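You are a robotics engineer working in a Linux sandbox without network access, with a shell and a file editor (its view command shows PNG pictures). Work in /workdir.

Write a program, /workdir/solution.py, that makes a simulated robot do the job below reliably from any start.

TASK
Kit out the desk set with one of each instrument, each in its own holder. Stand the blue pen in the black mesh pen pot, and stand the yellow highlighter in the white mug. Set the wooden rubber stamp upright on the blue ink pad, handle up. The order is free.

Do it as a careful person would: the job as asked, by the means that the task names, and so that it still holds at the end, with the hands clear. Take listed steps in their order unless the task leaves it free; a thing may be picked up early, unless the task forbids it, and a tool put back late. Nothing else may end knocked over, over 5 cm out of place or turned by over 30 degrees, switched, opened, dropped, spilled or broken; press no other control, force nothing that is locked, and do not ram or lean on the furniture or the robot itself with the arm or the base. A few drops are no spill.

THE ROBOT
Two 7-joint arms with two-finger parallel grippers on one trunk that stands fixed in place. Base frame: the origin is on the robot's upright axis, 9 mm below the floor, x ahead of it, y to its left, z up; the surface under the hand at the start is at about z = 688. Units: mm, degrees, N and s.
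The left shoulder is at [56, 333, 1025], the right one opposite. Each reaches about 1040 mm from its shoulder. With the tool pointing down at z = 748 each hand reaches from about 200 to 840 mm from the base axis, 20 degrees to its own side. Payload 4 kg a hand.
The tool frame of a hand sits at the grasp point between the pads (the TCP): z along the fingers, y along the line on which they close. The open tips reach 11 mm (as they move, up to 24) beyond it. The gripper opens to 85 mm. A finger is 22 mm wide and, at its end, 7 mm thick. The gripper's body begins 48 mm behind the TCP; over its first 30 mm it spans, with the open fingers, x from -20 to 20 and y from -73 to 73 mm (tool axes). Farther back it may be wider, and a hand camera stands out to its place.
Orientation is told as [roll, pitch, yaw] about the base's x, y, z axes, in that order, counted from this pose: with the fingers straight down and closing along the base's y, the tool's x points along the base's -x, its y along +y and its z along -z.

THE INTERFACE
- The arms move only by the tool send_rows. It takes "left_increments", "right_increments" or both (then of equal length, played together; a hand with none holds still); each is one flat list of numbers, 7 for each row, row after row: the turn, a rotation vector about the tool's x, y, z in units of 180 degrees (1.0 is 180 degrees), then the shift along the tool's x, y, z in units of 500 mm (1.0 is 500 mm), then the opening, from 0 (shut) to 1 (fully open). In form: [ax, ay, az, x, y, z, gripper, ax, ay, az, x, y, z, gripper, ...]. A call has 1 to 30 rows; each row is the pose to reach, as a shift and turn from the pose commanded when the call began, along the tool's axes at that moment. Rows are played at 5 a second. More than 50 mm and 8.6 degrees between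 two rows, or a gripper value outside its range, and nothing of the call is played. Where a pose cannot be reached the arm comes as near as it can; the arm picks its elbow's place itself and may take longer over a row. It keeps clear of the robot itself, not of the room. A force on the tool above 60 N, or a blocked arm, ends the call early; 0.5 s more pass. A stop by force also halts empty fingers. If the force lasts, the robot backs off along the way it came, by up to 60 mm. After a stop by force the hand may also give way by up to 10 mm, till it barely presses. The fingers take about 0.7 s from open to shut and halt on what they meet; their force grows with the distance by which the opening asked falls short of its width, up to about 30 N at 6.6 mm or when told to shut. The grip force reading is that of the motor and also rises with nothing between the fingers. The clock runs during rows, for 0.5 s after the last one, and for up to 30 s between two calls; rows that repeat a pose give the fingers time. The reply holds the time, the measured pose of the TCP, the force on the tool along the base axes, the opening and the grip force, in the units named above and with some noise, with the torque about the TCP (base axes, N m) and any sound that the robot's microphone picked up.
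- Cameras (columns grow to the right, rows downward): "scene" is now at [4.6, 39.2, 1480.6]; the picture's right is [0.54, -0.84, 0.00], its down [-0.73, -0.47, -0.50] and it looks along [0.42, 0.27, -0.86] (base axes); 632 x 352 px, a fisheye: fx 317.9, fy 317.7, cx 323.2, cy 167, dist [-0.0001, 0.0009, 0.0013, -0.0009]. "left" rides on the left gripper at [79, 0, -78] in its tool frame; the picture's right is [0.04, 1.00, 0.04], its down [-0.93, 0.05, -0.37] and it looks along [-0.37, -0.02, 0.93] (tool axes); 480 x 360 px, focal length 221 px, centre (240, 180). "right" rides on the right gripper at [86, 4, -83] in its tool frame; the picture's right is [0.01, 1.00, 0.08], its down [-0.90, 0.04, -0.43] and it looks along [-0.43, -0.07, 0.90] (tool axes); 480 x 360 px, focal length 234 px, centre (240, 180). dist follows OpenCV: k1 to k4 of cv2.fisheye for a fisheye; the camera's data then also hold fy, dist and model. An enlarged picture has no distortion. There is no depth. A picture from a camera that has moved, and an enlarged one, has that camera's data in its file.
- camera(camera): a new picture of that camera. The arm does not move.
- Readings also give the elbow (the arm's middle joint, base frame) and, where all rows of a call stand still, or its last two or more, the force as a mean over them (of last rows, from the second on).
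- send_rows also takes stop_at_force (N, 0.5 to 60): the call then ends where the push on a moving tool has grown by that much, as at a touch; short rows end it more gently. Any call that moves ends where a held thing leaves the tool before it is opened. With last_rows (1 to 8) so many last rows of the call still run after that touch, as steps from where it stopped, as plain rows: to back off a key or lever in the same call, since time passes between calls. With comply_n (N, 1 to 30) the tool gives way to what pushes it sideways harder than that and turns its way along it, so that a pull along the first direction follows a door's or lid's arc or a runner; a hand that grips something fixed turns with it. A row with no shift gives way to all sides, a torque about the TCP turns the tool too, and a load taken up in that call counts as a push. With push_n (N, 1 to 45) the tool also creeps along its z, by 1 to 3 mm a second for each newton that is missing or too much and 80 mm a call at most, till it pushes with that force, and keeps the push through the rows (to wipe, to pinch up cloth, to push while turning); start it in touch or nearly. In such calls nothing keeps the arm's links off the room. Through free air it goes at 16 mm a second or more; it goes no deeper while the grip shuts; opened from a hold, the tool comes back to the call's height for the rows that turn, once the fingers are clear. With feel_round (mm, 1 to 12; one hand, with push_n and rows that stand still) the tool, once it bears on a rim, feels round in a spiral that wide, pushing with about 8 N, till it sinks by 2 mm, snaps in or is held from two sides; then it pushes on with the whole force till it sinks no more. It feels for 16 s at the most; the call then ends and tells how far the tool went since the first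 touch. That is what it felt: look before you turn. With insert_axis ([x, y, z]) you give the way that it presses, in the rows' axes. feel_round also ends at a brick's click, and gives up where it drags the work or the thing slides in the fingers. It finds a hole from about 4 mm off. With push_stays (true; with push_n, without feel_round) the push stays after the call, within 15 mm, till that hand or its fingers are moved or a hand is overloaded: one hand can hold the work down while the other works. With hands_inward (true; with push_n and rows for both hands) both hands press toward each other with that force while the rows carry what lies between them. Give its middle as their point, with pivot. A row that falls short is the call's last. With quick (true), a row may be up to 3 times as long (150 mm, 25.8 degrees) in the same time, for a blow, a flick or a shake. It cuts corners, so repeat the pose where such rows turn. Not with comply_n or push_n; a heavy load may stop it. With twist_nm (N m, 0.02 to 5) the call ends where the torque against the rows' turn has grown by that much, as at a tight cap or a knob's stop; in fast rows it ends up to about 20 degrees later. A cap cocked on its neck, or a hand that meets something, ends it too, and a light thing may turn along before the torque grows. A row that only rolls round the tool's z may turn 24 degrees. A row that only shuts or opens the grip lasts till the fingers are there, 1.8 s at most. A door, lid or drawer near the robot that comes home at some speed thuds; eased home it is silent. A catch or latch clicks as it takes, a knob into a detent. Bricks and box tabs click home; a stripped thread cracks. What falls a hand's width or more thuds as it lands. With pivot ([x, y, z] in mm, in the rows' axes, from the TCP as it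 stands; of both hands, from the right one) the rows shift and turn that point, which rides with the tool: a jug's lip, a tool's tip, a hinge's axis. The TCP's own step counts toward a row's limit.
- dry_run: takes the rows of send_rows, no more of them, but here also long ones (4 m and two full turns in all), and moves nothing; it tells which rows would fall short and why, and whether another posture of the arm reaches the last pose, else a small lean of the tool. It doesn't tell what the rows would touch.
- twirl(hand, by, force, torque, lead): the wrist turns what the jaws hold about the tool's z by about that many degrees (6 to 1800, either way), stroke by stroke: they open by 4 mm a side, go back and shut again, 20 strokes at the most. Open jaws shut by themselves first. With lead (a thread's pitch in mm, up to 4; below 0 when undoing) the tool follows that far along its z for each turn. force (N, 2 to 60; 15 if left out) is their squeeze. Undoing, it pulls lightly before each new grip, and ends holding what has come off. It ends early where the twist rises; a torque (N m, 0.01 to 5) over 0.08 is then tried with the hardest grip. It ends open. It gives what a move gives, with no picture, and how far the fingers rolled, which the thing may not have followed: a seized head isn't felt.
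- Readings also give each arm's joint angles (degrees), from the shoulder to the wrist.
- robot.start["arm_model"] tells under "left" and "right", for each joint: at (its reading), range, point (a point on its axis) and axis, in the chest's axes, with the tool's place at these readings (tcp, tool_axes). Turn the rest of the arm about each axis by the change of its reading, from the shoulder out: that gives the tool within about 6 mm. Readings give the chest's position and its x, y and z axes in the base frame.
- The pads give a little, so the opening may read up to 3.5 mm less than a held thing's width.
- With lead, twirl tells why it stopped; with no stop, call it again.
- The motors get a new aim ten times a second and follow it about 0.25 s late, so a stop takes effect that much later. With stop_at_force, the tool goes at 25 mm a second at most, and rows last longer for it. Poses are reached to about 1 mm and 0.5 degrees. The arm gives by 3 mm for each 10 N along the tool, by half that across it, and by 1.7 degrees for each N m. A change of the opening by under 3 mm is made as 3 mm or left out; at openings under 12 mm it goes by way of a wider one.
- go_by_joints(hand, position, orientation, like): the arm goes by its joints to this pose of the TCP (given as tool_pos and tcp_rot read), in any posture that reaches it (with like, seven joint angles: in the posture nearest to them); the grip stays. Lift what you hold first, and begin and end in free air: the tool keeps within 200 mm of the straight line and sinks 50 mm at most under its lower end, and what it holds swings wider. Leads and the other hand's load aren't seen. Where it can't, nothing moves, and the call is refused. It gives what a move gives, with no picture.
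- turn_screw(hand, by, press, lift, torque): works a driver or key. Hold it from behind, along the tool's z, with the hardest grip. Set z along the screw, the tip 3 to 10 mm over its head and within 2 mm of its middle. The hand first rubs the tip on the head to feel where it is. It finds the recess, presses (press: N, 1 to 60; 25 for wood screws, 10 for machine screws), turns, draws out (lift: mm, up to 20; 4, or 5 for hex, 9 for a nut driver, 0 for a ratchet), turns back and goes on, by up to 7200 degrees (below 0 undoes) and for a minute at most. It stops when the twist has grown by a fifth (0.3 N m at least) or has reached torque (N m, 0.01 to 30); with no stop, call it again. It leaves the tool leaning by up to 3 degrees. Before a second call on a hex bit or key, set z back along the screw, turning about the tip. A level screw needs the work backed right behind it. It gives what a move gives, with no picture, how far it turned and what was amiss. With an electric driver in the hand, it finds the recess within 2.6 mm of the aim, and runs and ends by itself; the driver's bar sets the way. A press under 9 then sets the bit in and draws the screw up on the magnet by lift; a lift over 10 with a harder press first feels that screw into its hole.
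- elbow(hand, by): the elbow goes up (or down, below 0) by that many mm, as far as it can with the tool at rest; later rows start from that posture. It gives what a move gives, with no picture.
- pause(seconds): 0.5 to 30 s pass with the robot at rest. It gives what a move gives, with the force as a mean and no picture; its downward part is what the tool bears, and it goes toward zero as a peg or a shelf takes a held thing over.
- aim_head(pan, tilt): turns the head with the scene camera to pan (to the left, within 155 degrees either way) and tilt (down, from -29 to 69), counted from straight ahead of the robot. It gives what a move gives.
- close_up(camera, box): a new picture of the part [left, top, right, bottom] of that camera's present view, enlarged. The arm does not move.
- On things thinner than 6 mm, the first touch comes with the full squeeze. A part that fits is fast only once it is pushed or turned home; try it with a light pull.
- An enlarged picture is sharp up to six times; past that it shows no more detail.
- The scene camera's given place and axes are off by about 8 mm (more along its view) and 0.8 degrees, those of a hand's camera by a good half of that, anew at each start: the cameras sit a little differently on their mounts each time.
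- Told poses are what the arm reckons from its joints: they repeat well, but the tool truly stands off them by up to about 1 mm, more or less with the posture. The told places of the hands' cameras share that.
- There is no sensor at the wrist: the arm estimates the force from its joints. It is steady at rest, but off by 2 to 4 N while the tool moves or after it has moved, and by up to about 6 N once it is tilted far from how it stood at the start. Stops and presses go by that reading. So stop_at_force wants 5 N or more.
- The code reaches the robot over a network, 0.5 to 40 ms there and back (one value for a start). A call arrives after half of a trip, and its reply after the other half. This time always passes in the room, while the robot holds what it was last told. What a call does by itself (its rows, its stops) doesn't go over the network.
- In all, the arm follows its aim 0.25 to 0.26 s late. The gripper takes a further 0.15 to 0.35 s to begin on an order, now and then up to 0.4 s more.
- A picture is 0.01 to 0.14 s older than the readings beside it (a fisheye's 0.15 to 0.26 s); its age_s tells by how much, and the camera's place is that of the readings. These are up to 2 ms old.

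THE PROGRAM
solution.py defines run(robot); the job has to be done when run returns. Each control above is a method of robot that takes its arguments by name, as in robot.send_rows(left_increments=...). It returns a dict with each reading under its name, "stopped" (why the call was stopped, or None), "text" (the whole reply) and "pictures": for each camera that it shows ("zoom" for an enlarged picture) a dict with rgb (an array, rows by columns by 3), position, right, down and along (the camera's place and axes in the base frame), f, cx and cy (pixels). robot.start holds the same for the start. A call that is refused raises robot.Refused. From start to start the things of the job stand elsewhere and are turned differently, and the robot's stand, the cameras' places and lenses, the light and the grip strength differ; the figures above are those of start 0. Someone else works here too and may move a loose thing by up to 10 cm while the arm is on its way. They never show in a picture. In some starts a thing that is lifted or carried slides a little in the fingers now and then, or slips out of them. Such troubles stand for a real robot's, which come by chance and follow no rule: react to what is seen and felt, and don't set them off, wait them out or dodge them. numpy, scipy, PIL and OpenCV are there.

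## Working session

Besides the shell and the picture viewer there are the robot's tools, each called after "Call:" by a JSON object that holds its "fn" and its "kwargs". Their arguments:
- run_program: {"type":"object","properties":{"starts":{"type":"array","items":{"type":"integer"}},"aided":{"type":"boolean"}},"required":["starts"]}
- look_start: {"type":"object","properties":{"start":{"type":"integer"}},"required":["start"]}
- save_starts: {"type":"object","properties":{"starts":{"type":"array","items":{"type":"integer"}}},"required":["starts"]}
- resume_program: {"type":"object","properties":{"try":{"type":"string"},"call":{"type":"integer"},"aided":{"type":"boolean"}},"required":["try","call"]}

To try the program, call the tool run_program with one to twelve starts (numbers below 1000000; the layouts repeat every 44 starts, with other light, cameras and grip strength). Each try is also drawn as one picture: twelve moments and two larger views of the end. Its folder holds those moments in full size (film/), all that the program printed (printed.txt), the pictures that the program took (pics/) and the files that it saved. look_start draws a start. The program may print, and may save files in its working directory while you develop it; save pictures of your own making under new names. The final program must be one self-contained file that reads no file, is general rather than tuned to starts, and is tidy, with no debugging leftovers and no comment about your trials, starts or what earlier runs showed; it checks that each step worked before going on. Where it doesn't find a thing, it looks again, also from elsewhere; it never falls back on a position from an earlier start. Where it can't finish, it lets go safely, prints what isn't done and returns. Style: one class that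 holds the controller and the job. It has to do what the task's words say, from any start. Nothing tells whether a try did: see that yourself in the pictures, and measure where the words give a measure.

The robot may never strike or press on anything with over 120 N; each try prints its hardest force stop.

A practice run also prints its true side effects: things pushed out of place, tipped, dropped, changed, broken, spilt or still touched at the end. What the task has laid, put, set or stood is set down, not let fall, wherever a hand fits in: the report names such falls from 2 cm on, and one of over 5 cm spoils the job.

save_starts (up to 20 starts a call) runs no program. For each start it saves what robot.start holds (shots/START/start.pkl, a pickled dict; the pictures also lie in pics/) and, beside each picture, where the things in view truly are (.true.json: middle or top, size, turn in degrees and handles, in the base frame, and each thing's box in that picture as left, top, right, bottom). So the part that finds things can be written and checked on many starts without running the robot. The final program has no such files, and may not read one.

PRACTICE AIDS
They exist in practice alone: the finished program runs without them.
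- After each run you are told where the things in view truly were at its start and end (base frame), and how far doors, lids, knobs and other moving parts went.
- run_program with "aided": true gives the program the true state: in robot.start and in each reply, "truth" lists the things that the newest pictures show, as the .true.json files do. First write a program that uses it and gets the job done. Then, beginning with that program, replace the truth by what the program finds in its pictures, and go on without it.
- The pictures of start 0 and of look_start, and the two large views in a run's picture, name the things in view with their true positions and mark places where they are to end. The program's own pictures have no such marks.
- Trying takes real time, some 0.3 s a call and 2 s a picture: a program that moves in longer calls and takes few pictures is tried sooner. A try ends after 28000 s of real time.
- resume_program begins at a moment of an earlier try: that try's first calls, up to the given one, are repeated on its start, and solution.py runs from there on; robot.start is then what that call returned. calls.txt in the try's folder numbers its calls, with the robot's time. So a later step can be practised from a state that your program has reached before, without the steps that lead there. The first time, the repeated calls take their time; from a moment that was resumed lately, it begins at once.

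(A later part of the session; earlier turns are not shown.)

View /workdir/dev/m1.png

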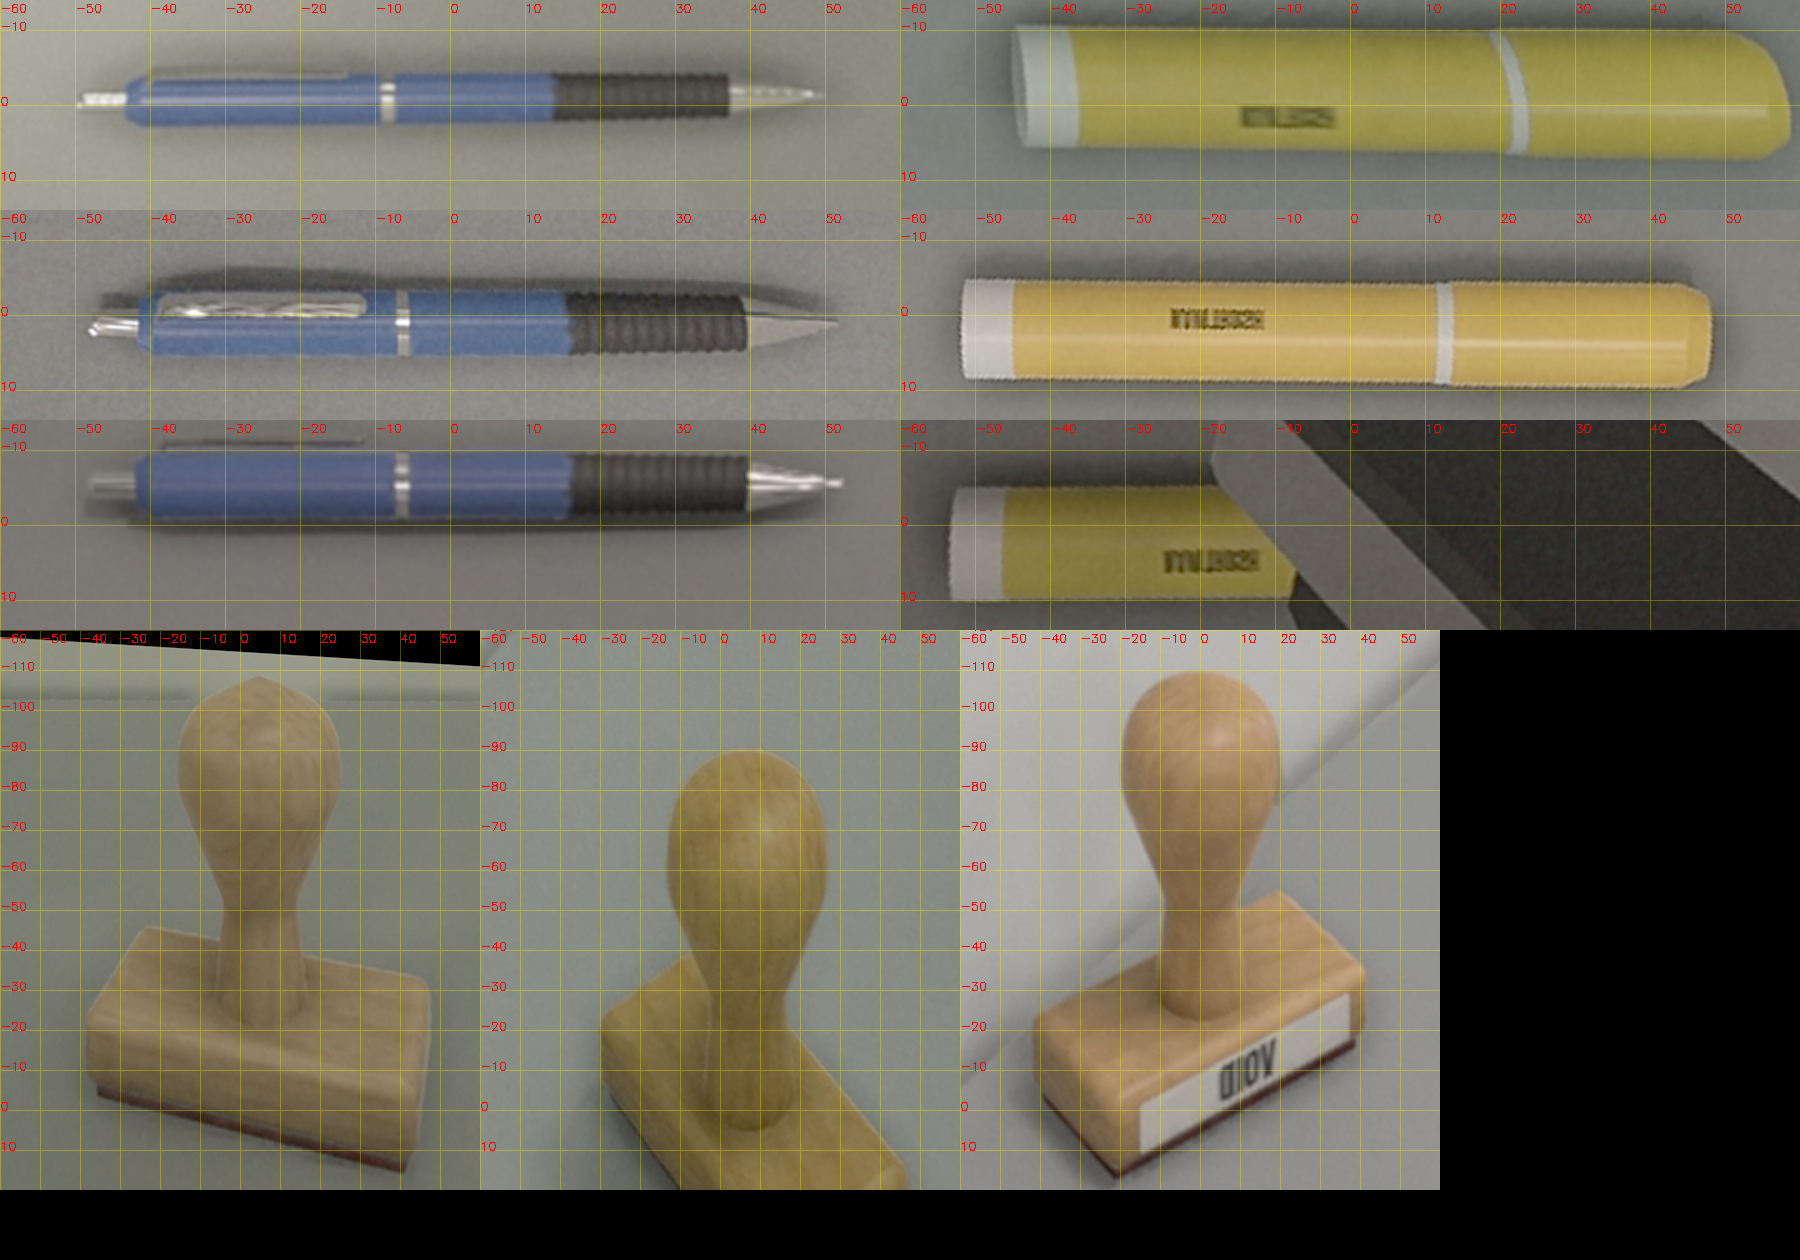

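```bash
cd /workdir && ls . src dev && cat src/a_head.py
```

```text
.:
dev
pics
runs
shots
solution.py
src
start0

dev:
arm.py
base.py
col.py
data.py
fing.py
geo.py
m1.png
m2.png
mont.py
off.py
off2.py
prof.py
showlog.py
st.py
summ.py
t1.py

src:
a_head.py
b_ctrl.py
c_map.py
"""Kits out the desk set: pen into the pen pot, highlighter into the mug, stamp onto the ink pad.

The cameras first map the cabinet top. Each instrument is then taken with a grip that is planned
together with its placing, clear of all that was mapped. Pen and highlighter are taken near one end
with the hand slanted, so that slanting the hand the other way stands them up. Everything is set
down by touch, and each step is checked in the readings or in a picture. Units: mm, degrees, N.
"""
from itertools import combinations, product
from types import SimpleNamespace as Record

import cv2
import numpy as np
from scipy.optimize import least_squares, minimize
from scipy.sparse.csgraph import connected_components, dijkstra
from scipy.spatial import cKDTree
from scipy.spatial.transform import Rotation

PEN, HIGHLIGHTER, STAMP = "pen", "highlighter", "stamp"
POT, MUG, PAD, SPONGE = "pen pot", "mug", "ink pad", "sponge"
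HOLDER = {STAMP: PAD, HIGHLIGHTER: MUG, PEN: POT}
SIDE = {"left": 1, "right": -1}
OTHER = {"left": "right", "right": "left"}

UP = np.array([0.0, 0.0, 1.0])
FINGERS_DOWN = np.diag([-1.0, 1.0, -1.0])  # the tool's axes at roll, pitch and yaw 0
FULLY_OPEN = 85.0
SURVEY_HEIGHT = 1190.0  # of the TCP, above all that stands on the cabinet

# Colours as (hue, hue tolerance, least strength) in the plane of log(R/G) and log(B/G).
BLUE, GREEN, YELLOW, WOOD = (124, 32, 0.24), (-144, 25, 0.3), (-82, 20, 0.33), (-52, 24, 0.22)
COLOUR = {PEN: BLUE, PAD: BLUE, HIGHLIGHTER: YELLOW, STAMP: WOOD, SPONGE: GREEN}
# Ranges of the length and the width of each thing's coloured patch, seen from above.
PATCH = {
    PAD: ((72, 125), (44, 76)),
    PEN: ((52, 110), (3, 19)),
    HIGHLIGHTER: ((80, 160), (9, 29)),
    STAMP: ((48, 125), (25, 85)),
    SPONGE: ((70, 135), (42, 95)),
}
# Along a rod, in lengths from its middle: the coloured part, where the fingers take either end,
# and the part without colour by which its ends are told apart.
ROD = {
    PEN: Record(radius=0.034, coloured=(-0.435, 0.137), holds=(-0.365, 0.315), mark=(0.17, 0.34)),
    HIGHLIGHTER: Record(radius=0.067, coloured=(-0.435, 0.495), holds=(-0.39, 0.38),
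                        mark=(0.13, 0.16)),
}
KNOB_HEIGHT, KNOB_RADIUS = 0.82, 0.2  # in heights of the stamp
CUP_SLENDERNESS = 2.445  # height over outer radius, of mug and pen pot alike
TRAY_WIDTH, TRAY_HEIGHT = 0.738, 0.188  # in lengths of the tray
TRAY_FLOOR, PAD_TOP = 3.7, 15.0  # above the cabinet top
CUP_FLOOR = {POT: 3.0, MUG: 6.0}  # above the cup's foot


# ---------------------------------------------------------------- geometry

def unit(vector):
    return vector / np.linalg.norm(vector, axis=-1, keepdims=True)


def turn(axis, degrees):
    """Rotation matrices about one unit axis, for one angle or an array of them."""
    x, y, z = axis
    cross = np.array([[0, -z, y], [z, 0, -x], [-y, x, 0]])
    angle = np.radians(np.asarray(degrees, float))[..., None, None]
    return np.eye(3) + np.sin(angle) * cross + (1 - np.cos(angle)) * (cross @ cross)


def heading(vector):
    return np.degrees(np.arctan2(vector[..., 1], vector[..., 0]))


def wrap(degrees):
    return (degrees + 180) % 360 - 180


def slanted(yaw, slant):
    """Tool axes with the camera towards yaw and the fingers swung that way from straight down."""
    return turn(UP, yaw) @ turn([0, 1, 0], -slant) @ np.diag([1.0, -1.0, -1.0])


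def circle(radius, height=0.0, count=24):
    angle = np.linspace(0, 2 * np.pi, count, endpoint=False)
    return np.column_stack([radius * np.cos(angle), radius * np.sin(angle), np.full(count, height)])


def corners(xs, ys, zs):
    return np.array(list(product(xs, ys, zs)), float)


def hull(points):
    """Corners of the convex hull of 2D points, in order of rising angle."""
    return points[cv2.convexHull(points.astype(np.float32), returnPoints=False)[:, 0]]


def sides(polygon):
    """Outward normals and offsets of a convex polygon's sides."""
    edge = np.roll(polygon, -1, axis=0) - polygon
    real = np.linalg.norm(edge, axis=1) > 1e-3
    normal = unit(edge[real][:, ::-1] * [1, -1])
    return normal, np.sum(normal * polygon[real], axis=1)


def prism(points, top, margin=0.0):
    """An obstacle: the hull of the points seen from above, grown by margin, up to the height top."""
    grown = np.asarray(points)[:, None, :2] + circle(max(margin, 0.5), count=12)[:, :2]
    outline = cv2.approxPolyDP(hull(grown.reshape(-1, 2)).astype(np.float32), 0.3, True)[:, 0]
    normal, offset = sides(hull(outline.astype(float)))
    return Record(normal=normal, offset=offset, top=top, outline=outline)


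def prism_distance(block, points):
    beside = (points[..., :2] @ block.normal.T - block.offset).max(axis=-1)
    above = points[..., 2] - block.top
    outside = np.hypot(np.maximum(beside, 0), np.maximum(above, 0))
    return outside + np.minimum(np.maximum(beside, above), 0)


def level_grid(middle, yaw, half_x, half_y, step):
    """Points of a level, turned grid; its first index runs along the direction yaw."""
    axes = turn(UP, yaw)
    x = step * np.arange(-round(half_x / step), round(half_x / step) + 1)
    y = step * np.arange(-round(half_y / step), round(half_y / step) + 1)
    return np.asarray(middle) + x[:, None, None] * axes[:, 0] + y[None, :, None] * axes[:, 1]


def changed(record, **fields):
    return Record(**{**vars(record), **fields})


# ---------------------------------------------------------------- the things' shapes
# A thing has a place, axes and a size. A rod's place is its middle, its x runs to the writing end
# and its size is its length. The stamp's place is the middle of its rubber, its z runs to the knob
# and its size is its height.

def on_thing(thing, points):
    return thing.place + (np.asarray(points, float) * thing.size) @ thing.axes.T


def along_rod(rod, fractions):
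    return rod.place + np.multiply.outer(np.asarray(fractions) * rod.size, rod.axes[:, 0])


def middle_of(thing):
    return on_thing(thing, [0, 0, 0.5]) if thing.name == STAMP else thing.place


def coloured_parts(name):
    """Convex point sets, in sizes of the thing, that make up its coloured outline."""
    if name in ROD:
        rings = [circle(ROD[name].radius, end, 16) for end in ROD[name].coloured]
        return [np.vstack(rings)[:, [2, 0, 1]]]
    knob = ((0.095, 0.5), (0.17, 0.7), (0.198, 0.8), (0.195, 0.87), (0.145, 0.95), (0.02, 1.0))
    return [corners((-0.39, 0.39), (-0.195, 0.195), (0.05, 0.27)),
            np.vstack([circle(0.11, 0.27, 12), circle(0.095, 0.55, 12)]),
            np.vstack([circle(radius, height, 16) for radius, height in knob])]


def thing_balls(thing):
    """Balls (x, y, z, radius) that fill a thing."""
    if thing.name in ROD:
        balls = [[x, 0, 0, ROD[thing.name].radius] for x in np.linspace(-0.45, 0.45, 11)]
    else:
        balls = [[x, y, 0.14, 0.14] for x in (-0.29, 0, 0.29) for y in (-0.09, 0.09)]
        balls += [[0, 0, 0.5, 0.12], [0, 0, KNOB_HEIGHT, KNOB_RADIUS]]
    balls = np.array(balls)
    return np.column_stack([on_thing(thing, balls[:, :3]), balls[:, 3] * thing.size])


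def thing_prisms(thing):
    if thing.name in ROD:
        radius = ROD[thing.name].radius * thing.size
        spine = along_rod(thing, np.linspace(-0.47, 0.47, 4))
        return [prism(spine[k:k + 2], spine[k:k + 2, 2].max() + radius, radius) for k in range(3)]
    parts = [on_thing(thing, part) for part in coloured_parts(STAMP)]
    return [prism(part, part[:, 2].max(), 1) for part in parts]


# ---------------------------------------------------------------- the arms

def read_arm(start, hand):
    """The arm's joints and the hand camera's mount, from the readings at the start."""
    model, picture = start["arm_model"][hand], start["pictures"][hand]
    chest, origin = np.array(start["chest axes"]).T, np.array(start["chest position"])
    tcp, tool = origin + chest @ model["tcp"], chest @ np.array(model["tool_axes"]).T
    return Record(at=np.array(model["at"]), range=np.array(model["range"]),
                  points=origin + np.array(model["point"]) @ chest.T,
                  axes=unit(np.array(model["axis"]) @ chest.T), tcp=tcp, tool=tool,
                  camera=tool.T @ (picture["position"] - tcp), sight=tool.T @ picture["along"])


def forward(arm, joints):
    """For each posture: the TCP, the tool's axes, and a point and the axis of each joint."""
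    joints = np.atleast_2d(joints)
    rotation, shift = np.tile(np.eye(3), (len(joints), 1, 1)), np.zeros((len(joints), 3))
    points, axes = [], []
    for k in range(7):
        points.append(rotation @ arm.points[k] + shift)
        axes.append(rotation @ arm.axes[k])
        rotation = rotation @ turn(arm.axes[k], joints[:, k] - arm.at[k])
        shift = points[-1] - rotation @ arm.points[k]
    return rotation @ arm.tcp + shift, rotation @ arm.tool, np.stack(points, 1), np.stack(axes, 1)


def refine_joints(arm, joints, places, axes=None):
    """Newton steps to the poses, the upper arm's twist kept; without axes, the wrist's joints too.

    Returns the joints and whether each pose was reached.
    """
    joints = np.array(joints, float, ndmin=2)
    free = [0, 1, 3] if axes is None else [0, 1, 3, 4, 5, 6]
    for _ in range(25):
        tcp, tool, points, joint_axes = forward(arm, joints)
        miss = (places - tcp) / 300
        rates = np.cross(joint_axes, tcp[:, None] - points) / 300
        if axes is not None:
            twist = Rotation.from_matrix(axes @ tool.transpose(0, 2, 1)).as_rotvec()
            miss, rates = np.hstack([miss, twist]), np.concatenate([rates, joint_axes], axis=2)
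        reached = np.linalg.norm(miss, axis=1) < 1e-3
        if reached.all():
            break
        rates = rates[:, free]
        normal = rates @ rates.transpose(0, 2, 1) + 1e-3 * np.eye(len(free))
        step = np.degrees(np.linalg.solve(normal, rates @ miss[..., None])[..., 0])
        joints[:, free] += step * 25 / np.maximum(np.abs(step).max(axis=1, keepdims=True), 25)
    return joints, reached


def elbow_up_guess(arm, places, axes, swivel, flip):
    """Joints that about reach the poses with the elbow up; flip (1 or -1) picks the wrist's branch."""
    upper, fore = np.linalg.norm(arm.points[[3, 5]] - arm.points[[1, 3]], axis=1)
    reach = places - axes[:, :, 2] * np.linalg.norm(arm.tcp - arm.points[5]) - arm.points[1]
    span = np.clip(np.linalg.norm(reach, axis=1), 150, upper + fore - 1)
    joints = np.zeros((len(places), 7))
    joints[:, 0] = heading(reach) * np.sign(arm.axes[0, 2])
    rise = np.arccos((upper ** 2 + span ** 2 - fore ** 2) / (2 * upper * span))
    joints[:, 1] = np.degrees(np.arccos(unit(reach)[:, 2]) - rise)
    joints[:, 2] = swivel
    joints[:, 3] = np.degrees(np.arccos((span ** 2 - upper ** 2 - fore ** 2) / (2 * upper * fore)))
    _, straight, _, joint_axes = forward(arm, joints)
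    sense = np.sign((joint_axes[0, 4:] @ straight[0])[[0, 1, 2], [2, 1, 2]])
    rest = straight.transpose(0, 2, 1) @ axes
    joints[:, 4:] = sense * np.degrees(np.column_stack([
        np.arctan2(flip * rest[:, 1, 2], flip * rest[:, 0, 2]),
        flip * np.arccos(np.clip(rest[:, 2, 2], -1, 1)),
        np.arctan2(flip * rest[:, 2, 1], -flip * rest[:, 2, 0])]))
    return joints


def joint_room(arm, joints):
    return np.minimum(joints - arm.range[:, 0], arm.range[:, 1] - joints).min(axis=-1)


def finger_reach(gap):
    """How far the finger tips stand beyond the TCP; they swing on links of 57 mm."""
    return np.sqrt(57.1 ** 2 - 0.94 * (gap / 2 - 5.2) ** 2) - 33.1


def hand_balls(arm, gap):
    """Balls (x, y, z, radius) that fill the hand and the wrist, in the tool's frame."""
    half, tip = gap / 2, finger_reach(gap)
    finger = [[x, half + 3.5, tip - z, 3.5] for x in (-8, 0, 8) for z in (3, 9)]
    finger += [[x, half + 7, tip - z, 7] for x in (-5, 5) for z in (13, 22, 31)]
    outer = np.linspace([half + 23, tip - 49], [58 + 0.16 * half, 1.5 * tip - 103], 5)
    inner = np.linspace([half + 8, tip - 43], [13, -76], 5)
    finger += [[x, y, z, 9] for x in (-7, 7) for y, z in outer]
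    finger += [[x, y, z, 8] for x in (-11, 11) for y, z in inner]
    finger += [[0, 13, -65, 18], [0, 30, -82, 20], [57, 10, -153, 22], [57, 28, -153, 22]]
    finger = np.array(finger)
    wrist = [[0, 0, -z, 42] for z in (122, 150, 180, 210)] + [[0, 0, -z, 48] for z in (245, 280)]
    camera = arm.camera - 18 * arm.sight
    fittings = [[-43, 0, -102, 24], [*camera, 24], [*(camera + [38, 0, -125]) / 2, 12]]
    return np.vstack([finger, finger * [1, -1, 1, 1], wrist, fittings])


def arm_balls(arm, joints, tool_balls):
    """Centres (for each posture) and radii of the balls of the tool, the forearm and the upper arm."""
    tcp, tool, points, _ = forward(arm, joints)
    fore = np.linspace(points[:, 5], points[:, 3], 8, axis=1)
    upper = np.linspace(points[:, 3], points[:, 1], 9, axis=1)
    centres = tcp[:, None] + tool_balls[:, :3] @ tool.transpose(0, 2, 1)
    return np.concatenate([centres, fore, upper], axis=1), np.r_[tool_balls[:, 3], [54.0] * 17]


# ---------------------------------------------------------------- pictures

def project(view, points):
    local = (np.asarray(points, float) - view.place) @ view.axes
    return view.centre + view.f * local[..., :2] / np.maximum(local[..., 2:], 1.0)


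def rays(view, pixels):
    flat = (np.asarray(pixels, float) - view.centre) / view.f
    return unit(flat @ view.axes[:, :2].T + view.axes[:, 2])


def onto_level(view, pixels, height):
    ray = rays(view, pixels)
    return view.place + ray * (height - view.place[2]) / np.minimum(ray[..., 2:], -0.05)


def pixels_per_mm(view, point):
    return view.f / max((point - view.place) @ view.axes[:, 2], 40.0)


def sample(image, pixels):
    """The image's values at an array of pixel positions; 0 outside the image."""
    pixels = np.clip(pixels, -9999, 9999).astype(np.float32)
    table = pixels.reshape(-1, pixels.shape[-2], 2)
    values = cv2.remap(np.asarray(image, np.float32), table, None, cv2.INTER_LINEAR)
    return values.reshape(pixels.shape[:-1])


def shows(view, points):
    """Whether each point is in the picture and not behind the robot."""
    return sample(view.clear, project(view, np.atleast_2d(points))) > 0.99


def disc(radius):
    return cv2.getStructuringElement(cv2.MORPH_ELLIPSE, (2 * int(round(radius)) + 1,) * 2)


def blur(image, sigma):
    return cv2.GaussianBlur(np.asarray(image, np.float32), (0, 0), sigma)


def colour_strength(view, colour):
    hue, tolerance, _ = colour
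    return view.chroma * (np.abs(wrap(view.hue - hue)) < tolerance)


def colour_mask(view, colour, bridge=1.0, level=None):
    mask = (colour_strength(view, colour) > (level or colour[2])).astype(np.uint8)
    return cv2.morphologyEx(cv2.medianBlur(mask, 3), cv2.MORPH_CLOSE, disc(max(bridge, 1)))


def outlines(mask, least=12):
    found, _ = cv2.findContours(mask, cv2.RETR_EXTERNAL, cv2.CHAIN_APPROX_NONE)
    return [line[:, 0].astype(float) for line in found if len(line) >= least]


def patches(view, name):
    """Outlines of the patches of a thing's colour that lie wholly in sight.

    Pieces that nearly touch count as one patch, since rings divide the rods' colour.
    """
    mask = colour_mask(view, COLOUR[name])
    count, group = cv2.connectedComponents(cv2.dilate(mask, disc(max(1, view.f / 180))))
    pieces = [[] for _ in range(count)]
    for line in outlines(mask, 6):
        pieces[group[int(line[0, 1]), int(line[0, 0])]].append(line)
    inner = cv2.erode(view.clear, disc(2), borderValue=0)
    lines = [np.vstack(piece) for piece in pieces if piece]
    lines = [hull(line) for line in lines if len(line) > 20 and sample(inner, line).min() > 0.5]
    return [line for line in lines if cv2.contourArea(line.astype(np.float32)) > 15]


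def centroid(polygon):
    moments = cv2.moments(polygon.astype(np.float32))
    return np.array([moments["m10"], moments["m01"]]) / moments["m00"]


def bounding_box(points):
    """Length, width and yaw of the smallest rectangle round the points, seen from above."""
    _, (first, second), yaw = cv2.minAreaRect(points[:, :2].astype(np.float32))
    return (first, second, yaw) if first >= second else (second, first, yaw + 90)


def meeting_point(origins, directions):
    across = np.eye(3) - directions[:, :, None] * directions[:, None, :]
    return np.linalg.solve(across.sum(0), np.einsum("nij,nj->i", across, origins))


def triangulate(name, views, allowed, slack):
    """Places where several views agree on a patch that looks like the thing, the best first."""
    seen = [(view, line) for view in views for line in patches(view, name)]
    if len(seen) < 2:
        return []
    origins = np.array([view.place for view, _ in seen])
    directions = np.array([rays(view, centroid(line)) for view, line in seen])
    (shortest, longest), (narrowest, widest) = PATCH[name]
    found = []
    for pair in map(list, combinations(range(len(seen)), 2)):
        if directions[pair[0]] @ directions[pair[1]] > 0.99:
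            continue
        if any(set(pair) <= spot.support for spot in found):
            continue
        place = meeting_point(origins[pair], directions[pair])
        miss = np.linalg.norm(np.cross(place - origins, directions), axis=1)
        if miss[pair].max() > slack or not allowed(place):
            continue
        boxes = {k: bounding_box(onto_level(*seen[k], place[2]))
                 for k in np.flatnonzero(miss < 2 * slack)}
        fits = [k for k, (length, width, _) in boxes.items()
                if shortest < length < longest and narrowest < width < widest]
        if set(pair) <= set(fits):
            steepest = min(fits, key=lambda k: directions[k, 2])
            length, width, yaw = boxes[steepest]
            found.append(Record(place=meeting_point(origins[fits], directions[fits]), yaw=yaw,
                                length=length, width=width, support=set(fits),
                                sightings=[seen[k] for k in fits]))
    return sorted(found, key=lambda spot: -len(spot.support))


def silhouette(view, thing):
    mask = np.zeros(view.grey.shape, np.uint8)
    for part in coloured_parts(thing.name):
        polygon = hull(np.clip(project(view, on_thing(thing, part)), -4000, 4000))
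        cv2.fillConvexPoly(mask, np.round(polygon * 8).astype(np.int32), 1, shift=3)
    return mask


def mask_near(view, thing, reach):
    """The patches of the thing's colour that come within reach (mm) of where it is expected."""
    scale, colour = pixels_per_mm(view, middle_of(thing)), COLOUR[thing.name]
    distance = cv2.distanceTransform(1 - silhouette(view, thing), cv2.DIST_L2, 3) / scale
    strength = colour_strength(view, colour)[distance < reach]
    strength = strength[strength > colour[2]]
    if strength.size < 40 * scale ** 2:
        return np.zeros(view.grey.shape, np.uint8)
    level = max(0.5 * np.median(strength), 0.7 * colour[2])
    mask = colour_mask(view, colour, 2.5 * scale, level) * (distance < 2 * reach + 10)
    _, group = cv2.connectedComponents(mask)
    return mask * np.isin(group, group[distance < reach])


def overlap(view, thing, mask):
    drawn, clear = silhouette(view, thing), view.clear > 0.5
    return np.sum((drawn & mask)[clear]) / max(np.sum((drawn | mask)[clear]), 1)


def fit_outline(thing, views, shift, twist, stretch=0.0, frame=np.eye(3), pivot=None, reach=10):
    """Moves a thing until its outline matches its colour's outline in the views.

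    shift, twist (about pivot) and stretch tell how far it may be off, along the axes of frame.
    Returns the thing with the quality of the match, from 0 to 1.
    """
    pivot = middle_of(thing) if pivot is None else pivot
    spread = np.r_[shift, twist, stretch, 0.4]
    free = spread > 0
    parts = coloured_parts(thing.name)
    views = [view for view in views if shows(view, thing_balls(thing)[:, :3]).mean() > 0.3]
    masks = [mask_near(view, thing, reach) for view in views]
    edges = []
    for view, mask in zip(views, masks):
        edge = np.vstack(outlines(mask) or [np.zeros((1, 2))])
        edge = edge[sample(cv2.erode(view.clear, disc(2), borderValue=0), edge) > 0.5]
        if len(edge) > 15:
            edges.append((view, edge[::len(edge) // 150 + 1]))
    if not edges:
        return changed(thing, match=0.0)

    def moved(steps):
        change = np.zeros(8)
        change[free] = steps * spread[free]
        rotation = Rotation.from_rotvec(frame @ change[3:6], degrees=True).as_matrix()
        place = pivot + rotation @ (thing.place - pivot) + frame @ change[:3]
        size = thing.size * np.exp(change[6])
        return changed(thing, place=place, axes=rotation @ thing.axes, size=size), change[7]

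    def misfit(steps, softness):
        guess, fringe = moved(steps)
        errors = []
        for view, edge in edges:
            borders = [sides(hull(project(view, on_thing(guess, part)))) for part in parts]
            outside = np.min([(edge @ normal.T - offset).max(1) for normal, offset in borders], 0)
            errors.append((outside + 0.5) / pixels_per_mm(view, pivot) - fringe)
        errors = np.concatenate(errors) / softness
        return np.r_[np.sign(errors) * np.sqrt(np.log1p(errors ** 2)), steps]

    steps = np.zeros(free.sum())
    for softness in (6.0, 1.2):
        steps = least_squares(lambda s: misfit(s - 10, softness), steps + 10, diff_step=2e-4,
                              x_scale="jac", ftol=1e-4, max_nfev=25).x - 10
    fitted = moved(steps)[0]
    matches = [overlap(view, fitted, mask) for view, mask in zip(views, masks)]
    return changed(fitted, match=float(np.mean(matches)))


def turned_round(rod):
    """The rod with its ends swapped and its coloured part left where it is."""
    return changed(rod, place=along_rod(rod, sum(ROD[rod.name].coloured)),
                   axes=rod.axes * [-1, -1, 1])


def mark_evidence(rod, views):
    """How well the pen's dark grip, or the highlighter's pale ring, shows where it should be."""
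    spots = along_rod(rod, np.linspace(*ROD[rod.name].mark, 9))
    if rod.name == PEN:
        return -sum(np.median(sample(view.grey, project(view, spots))) for view in views)
    return -sum(sample(view.chroma, project(view, spots)).min() for view in views)


def level_picture(view, grid):
    """The view's log brightness on a level grid, and where that is really seen."""
    pixels = project(view, grid)
    seen = (sample(view.clear, pixels) > 0.99).astype(np.float32)
    return sample(view.grey, pixels), cv2.erode(seen, disc(5))


def line_evidence(views, points, normals, width, sign):
    """For each point: how clearly the views show a thin bright (sign 1) or dark line through it."""
    total, count = 0.0, 0.0
    for view in views:
        pixels = [project(view, points + k * width * normals) for k in (-1, 0, 1)]
        before, on, after = (sign * sample(view.grey, p) for p in pixels)
        seen = (sample(view.clear, pixels[0]) > 0.99) & (sample(view.clear, pixels[2]) > 0.99)
        total = total + seen * (np.tanh((on - before) / 0.25) + np.tanh((on - after) / 0.25)) / 2
        count = count + seen
    return total / np.maximum(count, max(1, len(views) / 3))


def stereo_points(view, neighbours, heights):
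    """Points of the room on which a view and both its neighbours agree, by sweeping level planes."""
    def detail(picture):
        small = cv2.resize(picture.grey, None, fx=0.5, fy=0.5, interpolation=cv2.INTER_AREA)
        return np.tanh((small - blur(small, 2)) / 0.15)

    def window(image):
        return cv2.blur(image, (9, 9))

    own = detail(view)
    rows, columns = np.indices(own.shape)
    pixels = np.dstack([columns, rows]) * 2 + 0.5
    energy = window(own * own)
    others = [(other, detail(other)) for other in neighbours]
    scores = []
    for height in heights:
        points = onto_level(view, pixels, height)
        warped = [sample(image, project(other, points) / 2 - 0.25) for other, image in others]
        scores.append(np.min([2 * window(own * image) / (energy + window(image * image) + 0.015)
                              for image in warped], axis=0))
    scores = np.array(scores)
    best = heights[scores.argmax(0)]
    rival = np.where(np.abs(heights[:, None, None] - best) > 40, scores, -1).max(0)
    good = (scores.max(0) > np.maximum(0.55, rival + 0.15)) & (np.abs(own) > 0.2)
    good &= sample(cv2.erode(view.clear, disc(8)), pixels) > 0.5
    return onto_level(view, pixels[good], best[good][:, None])
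```

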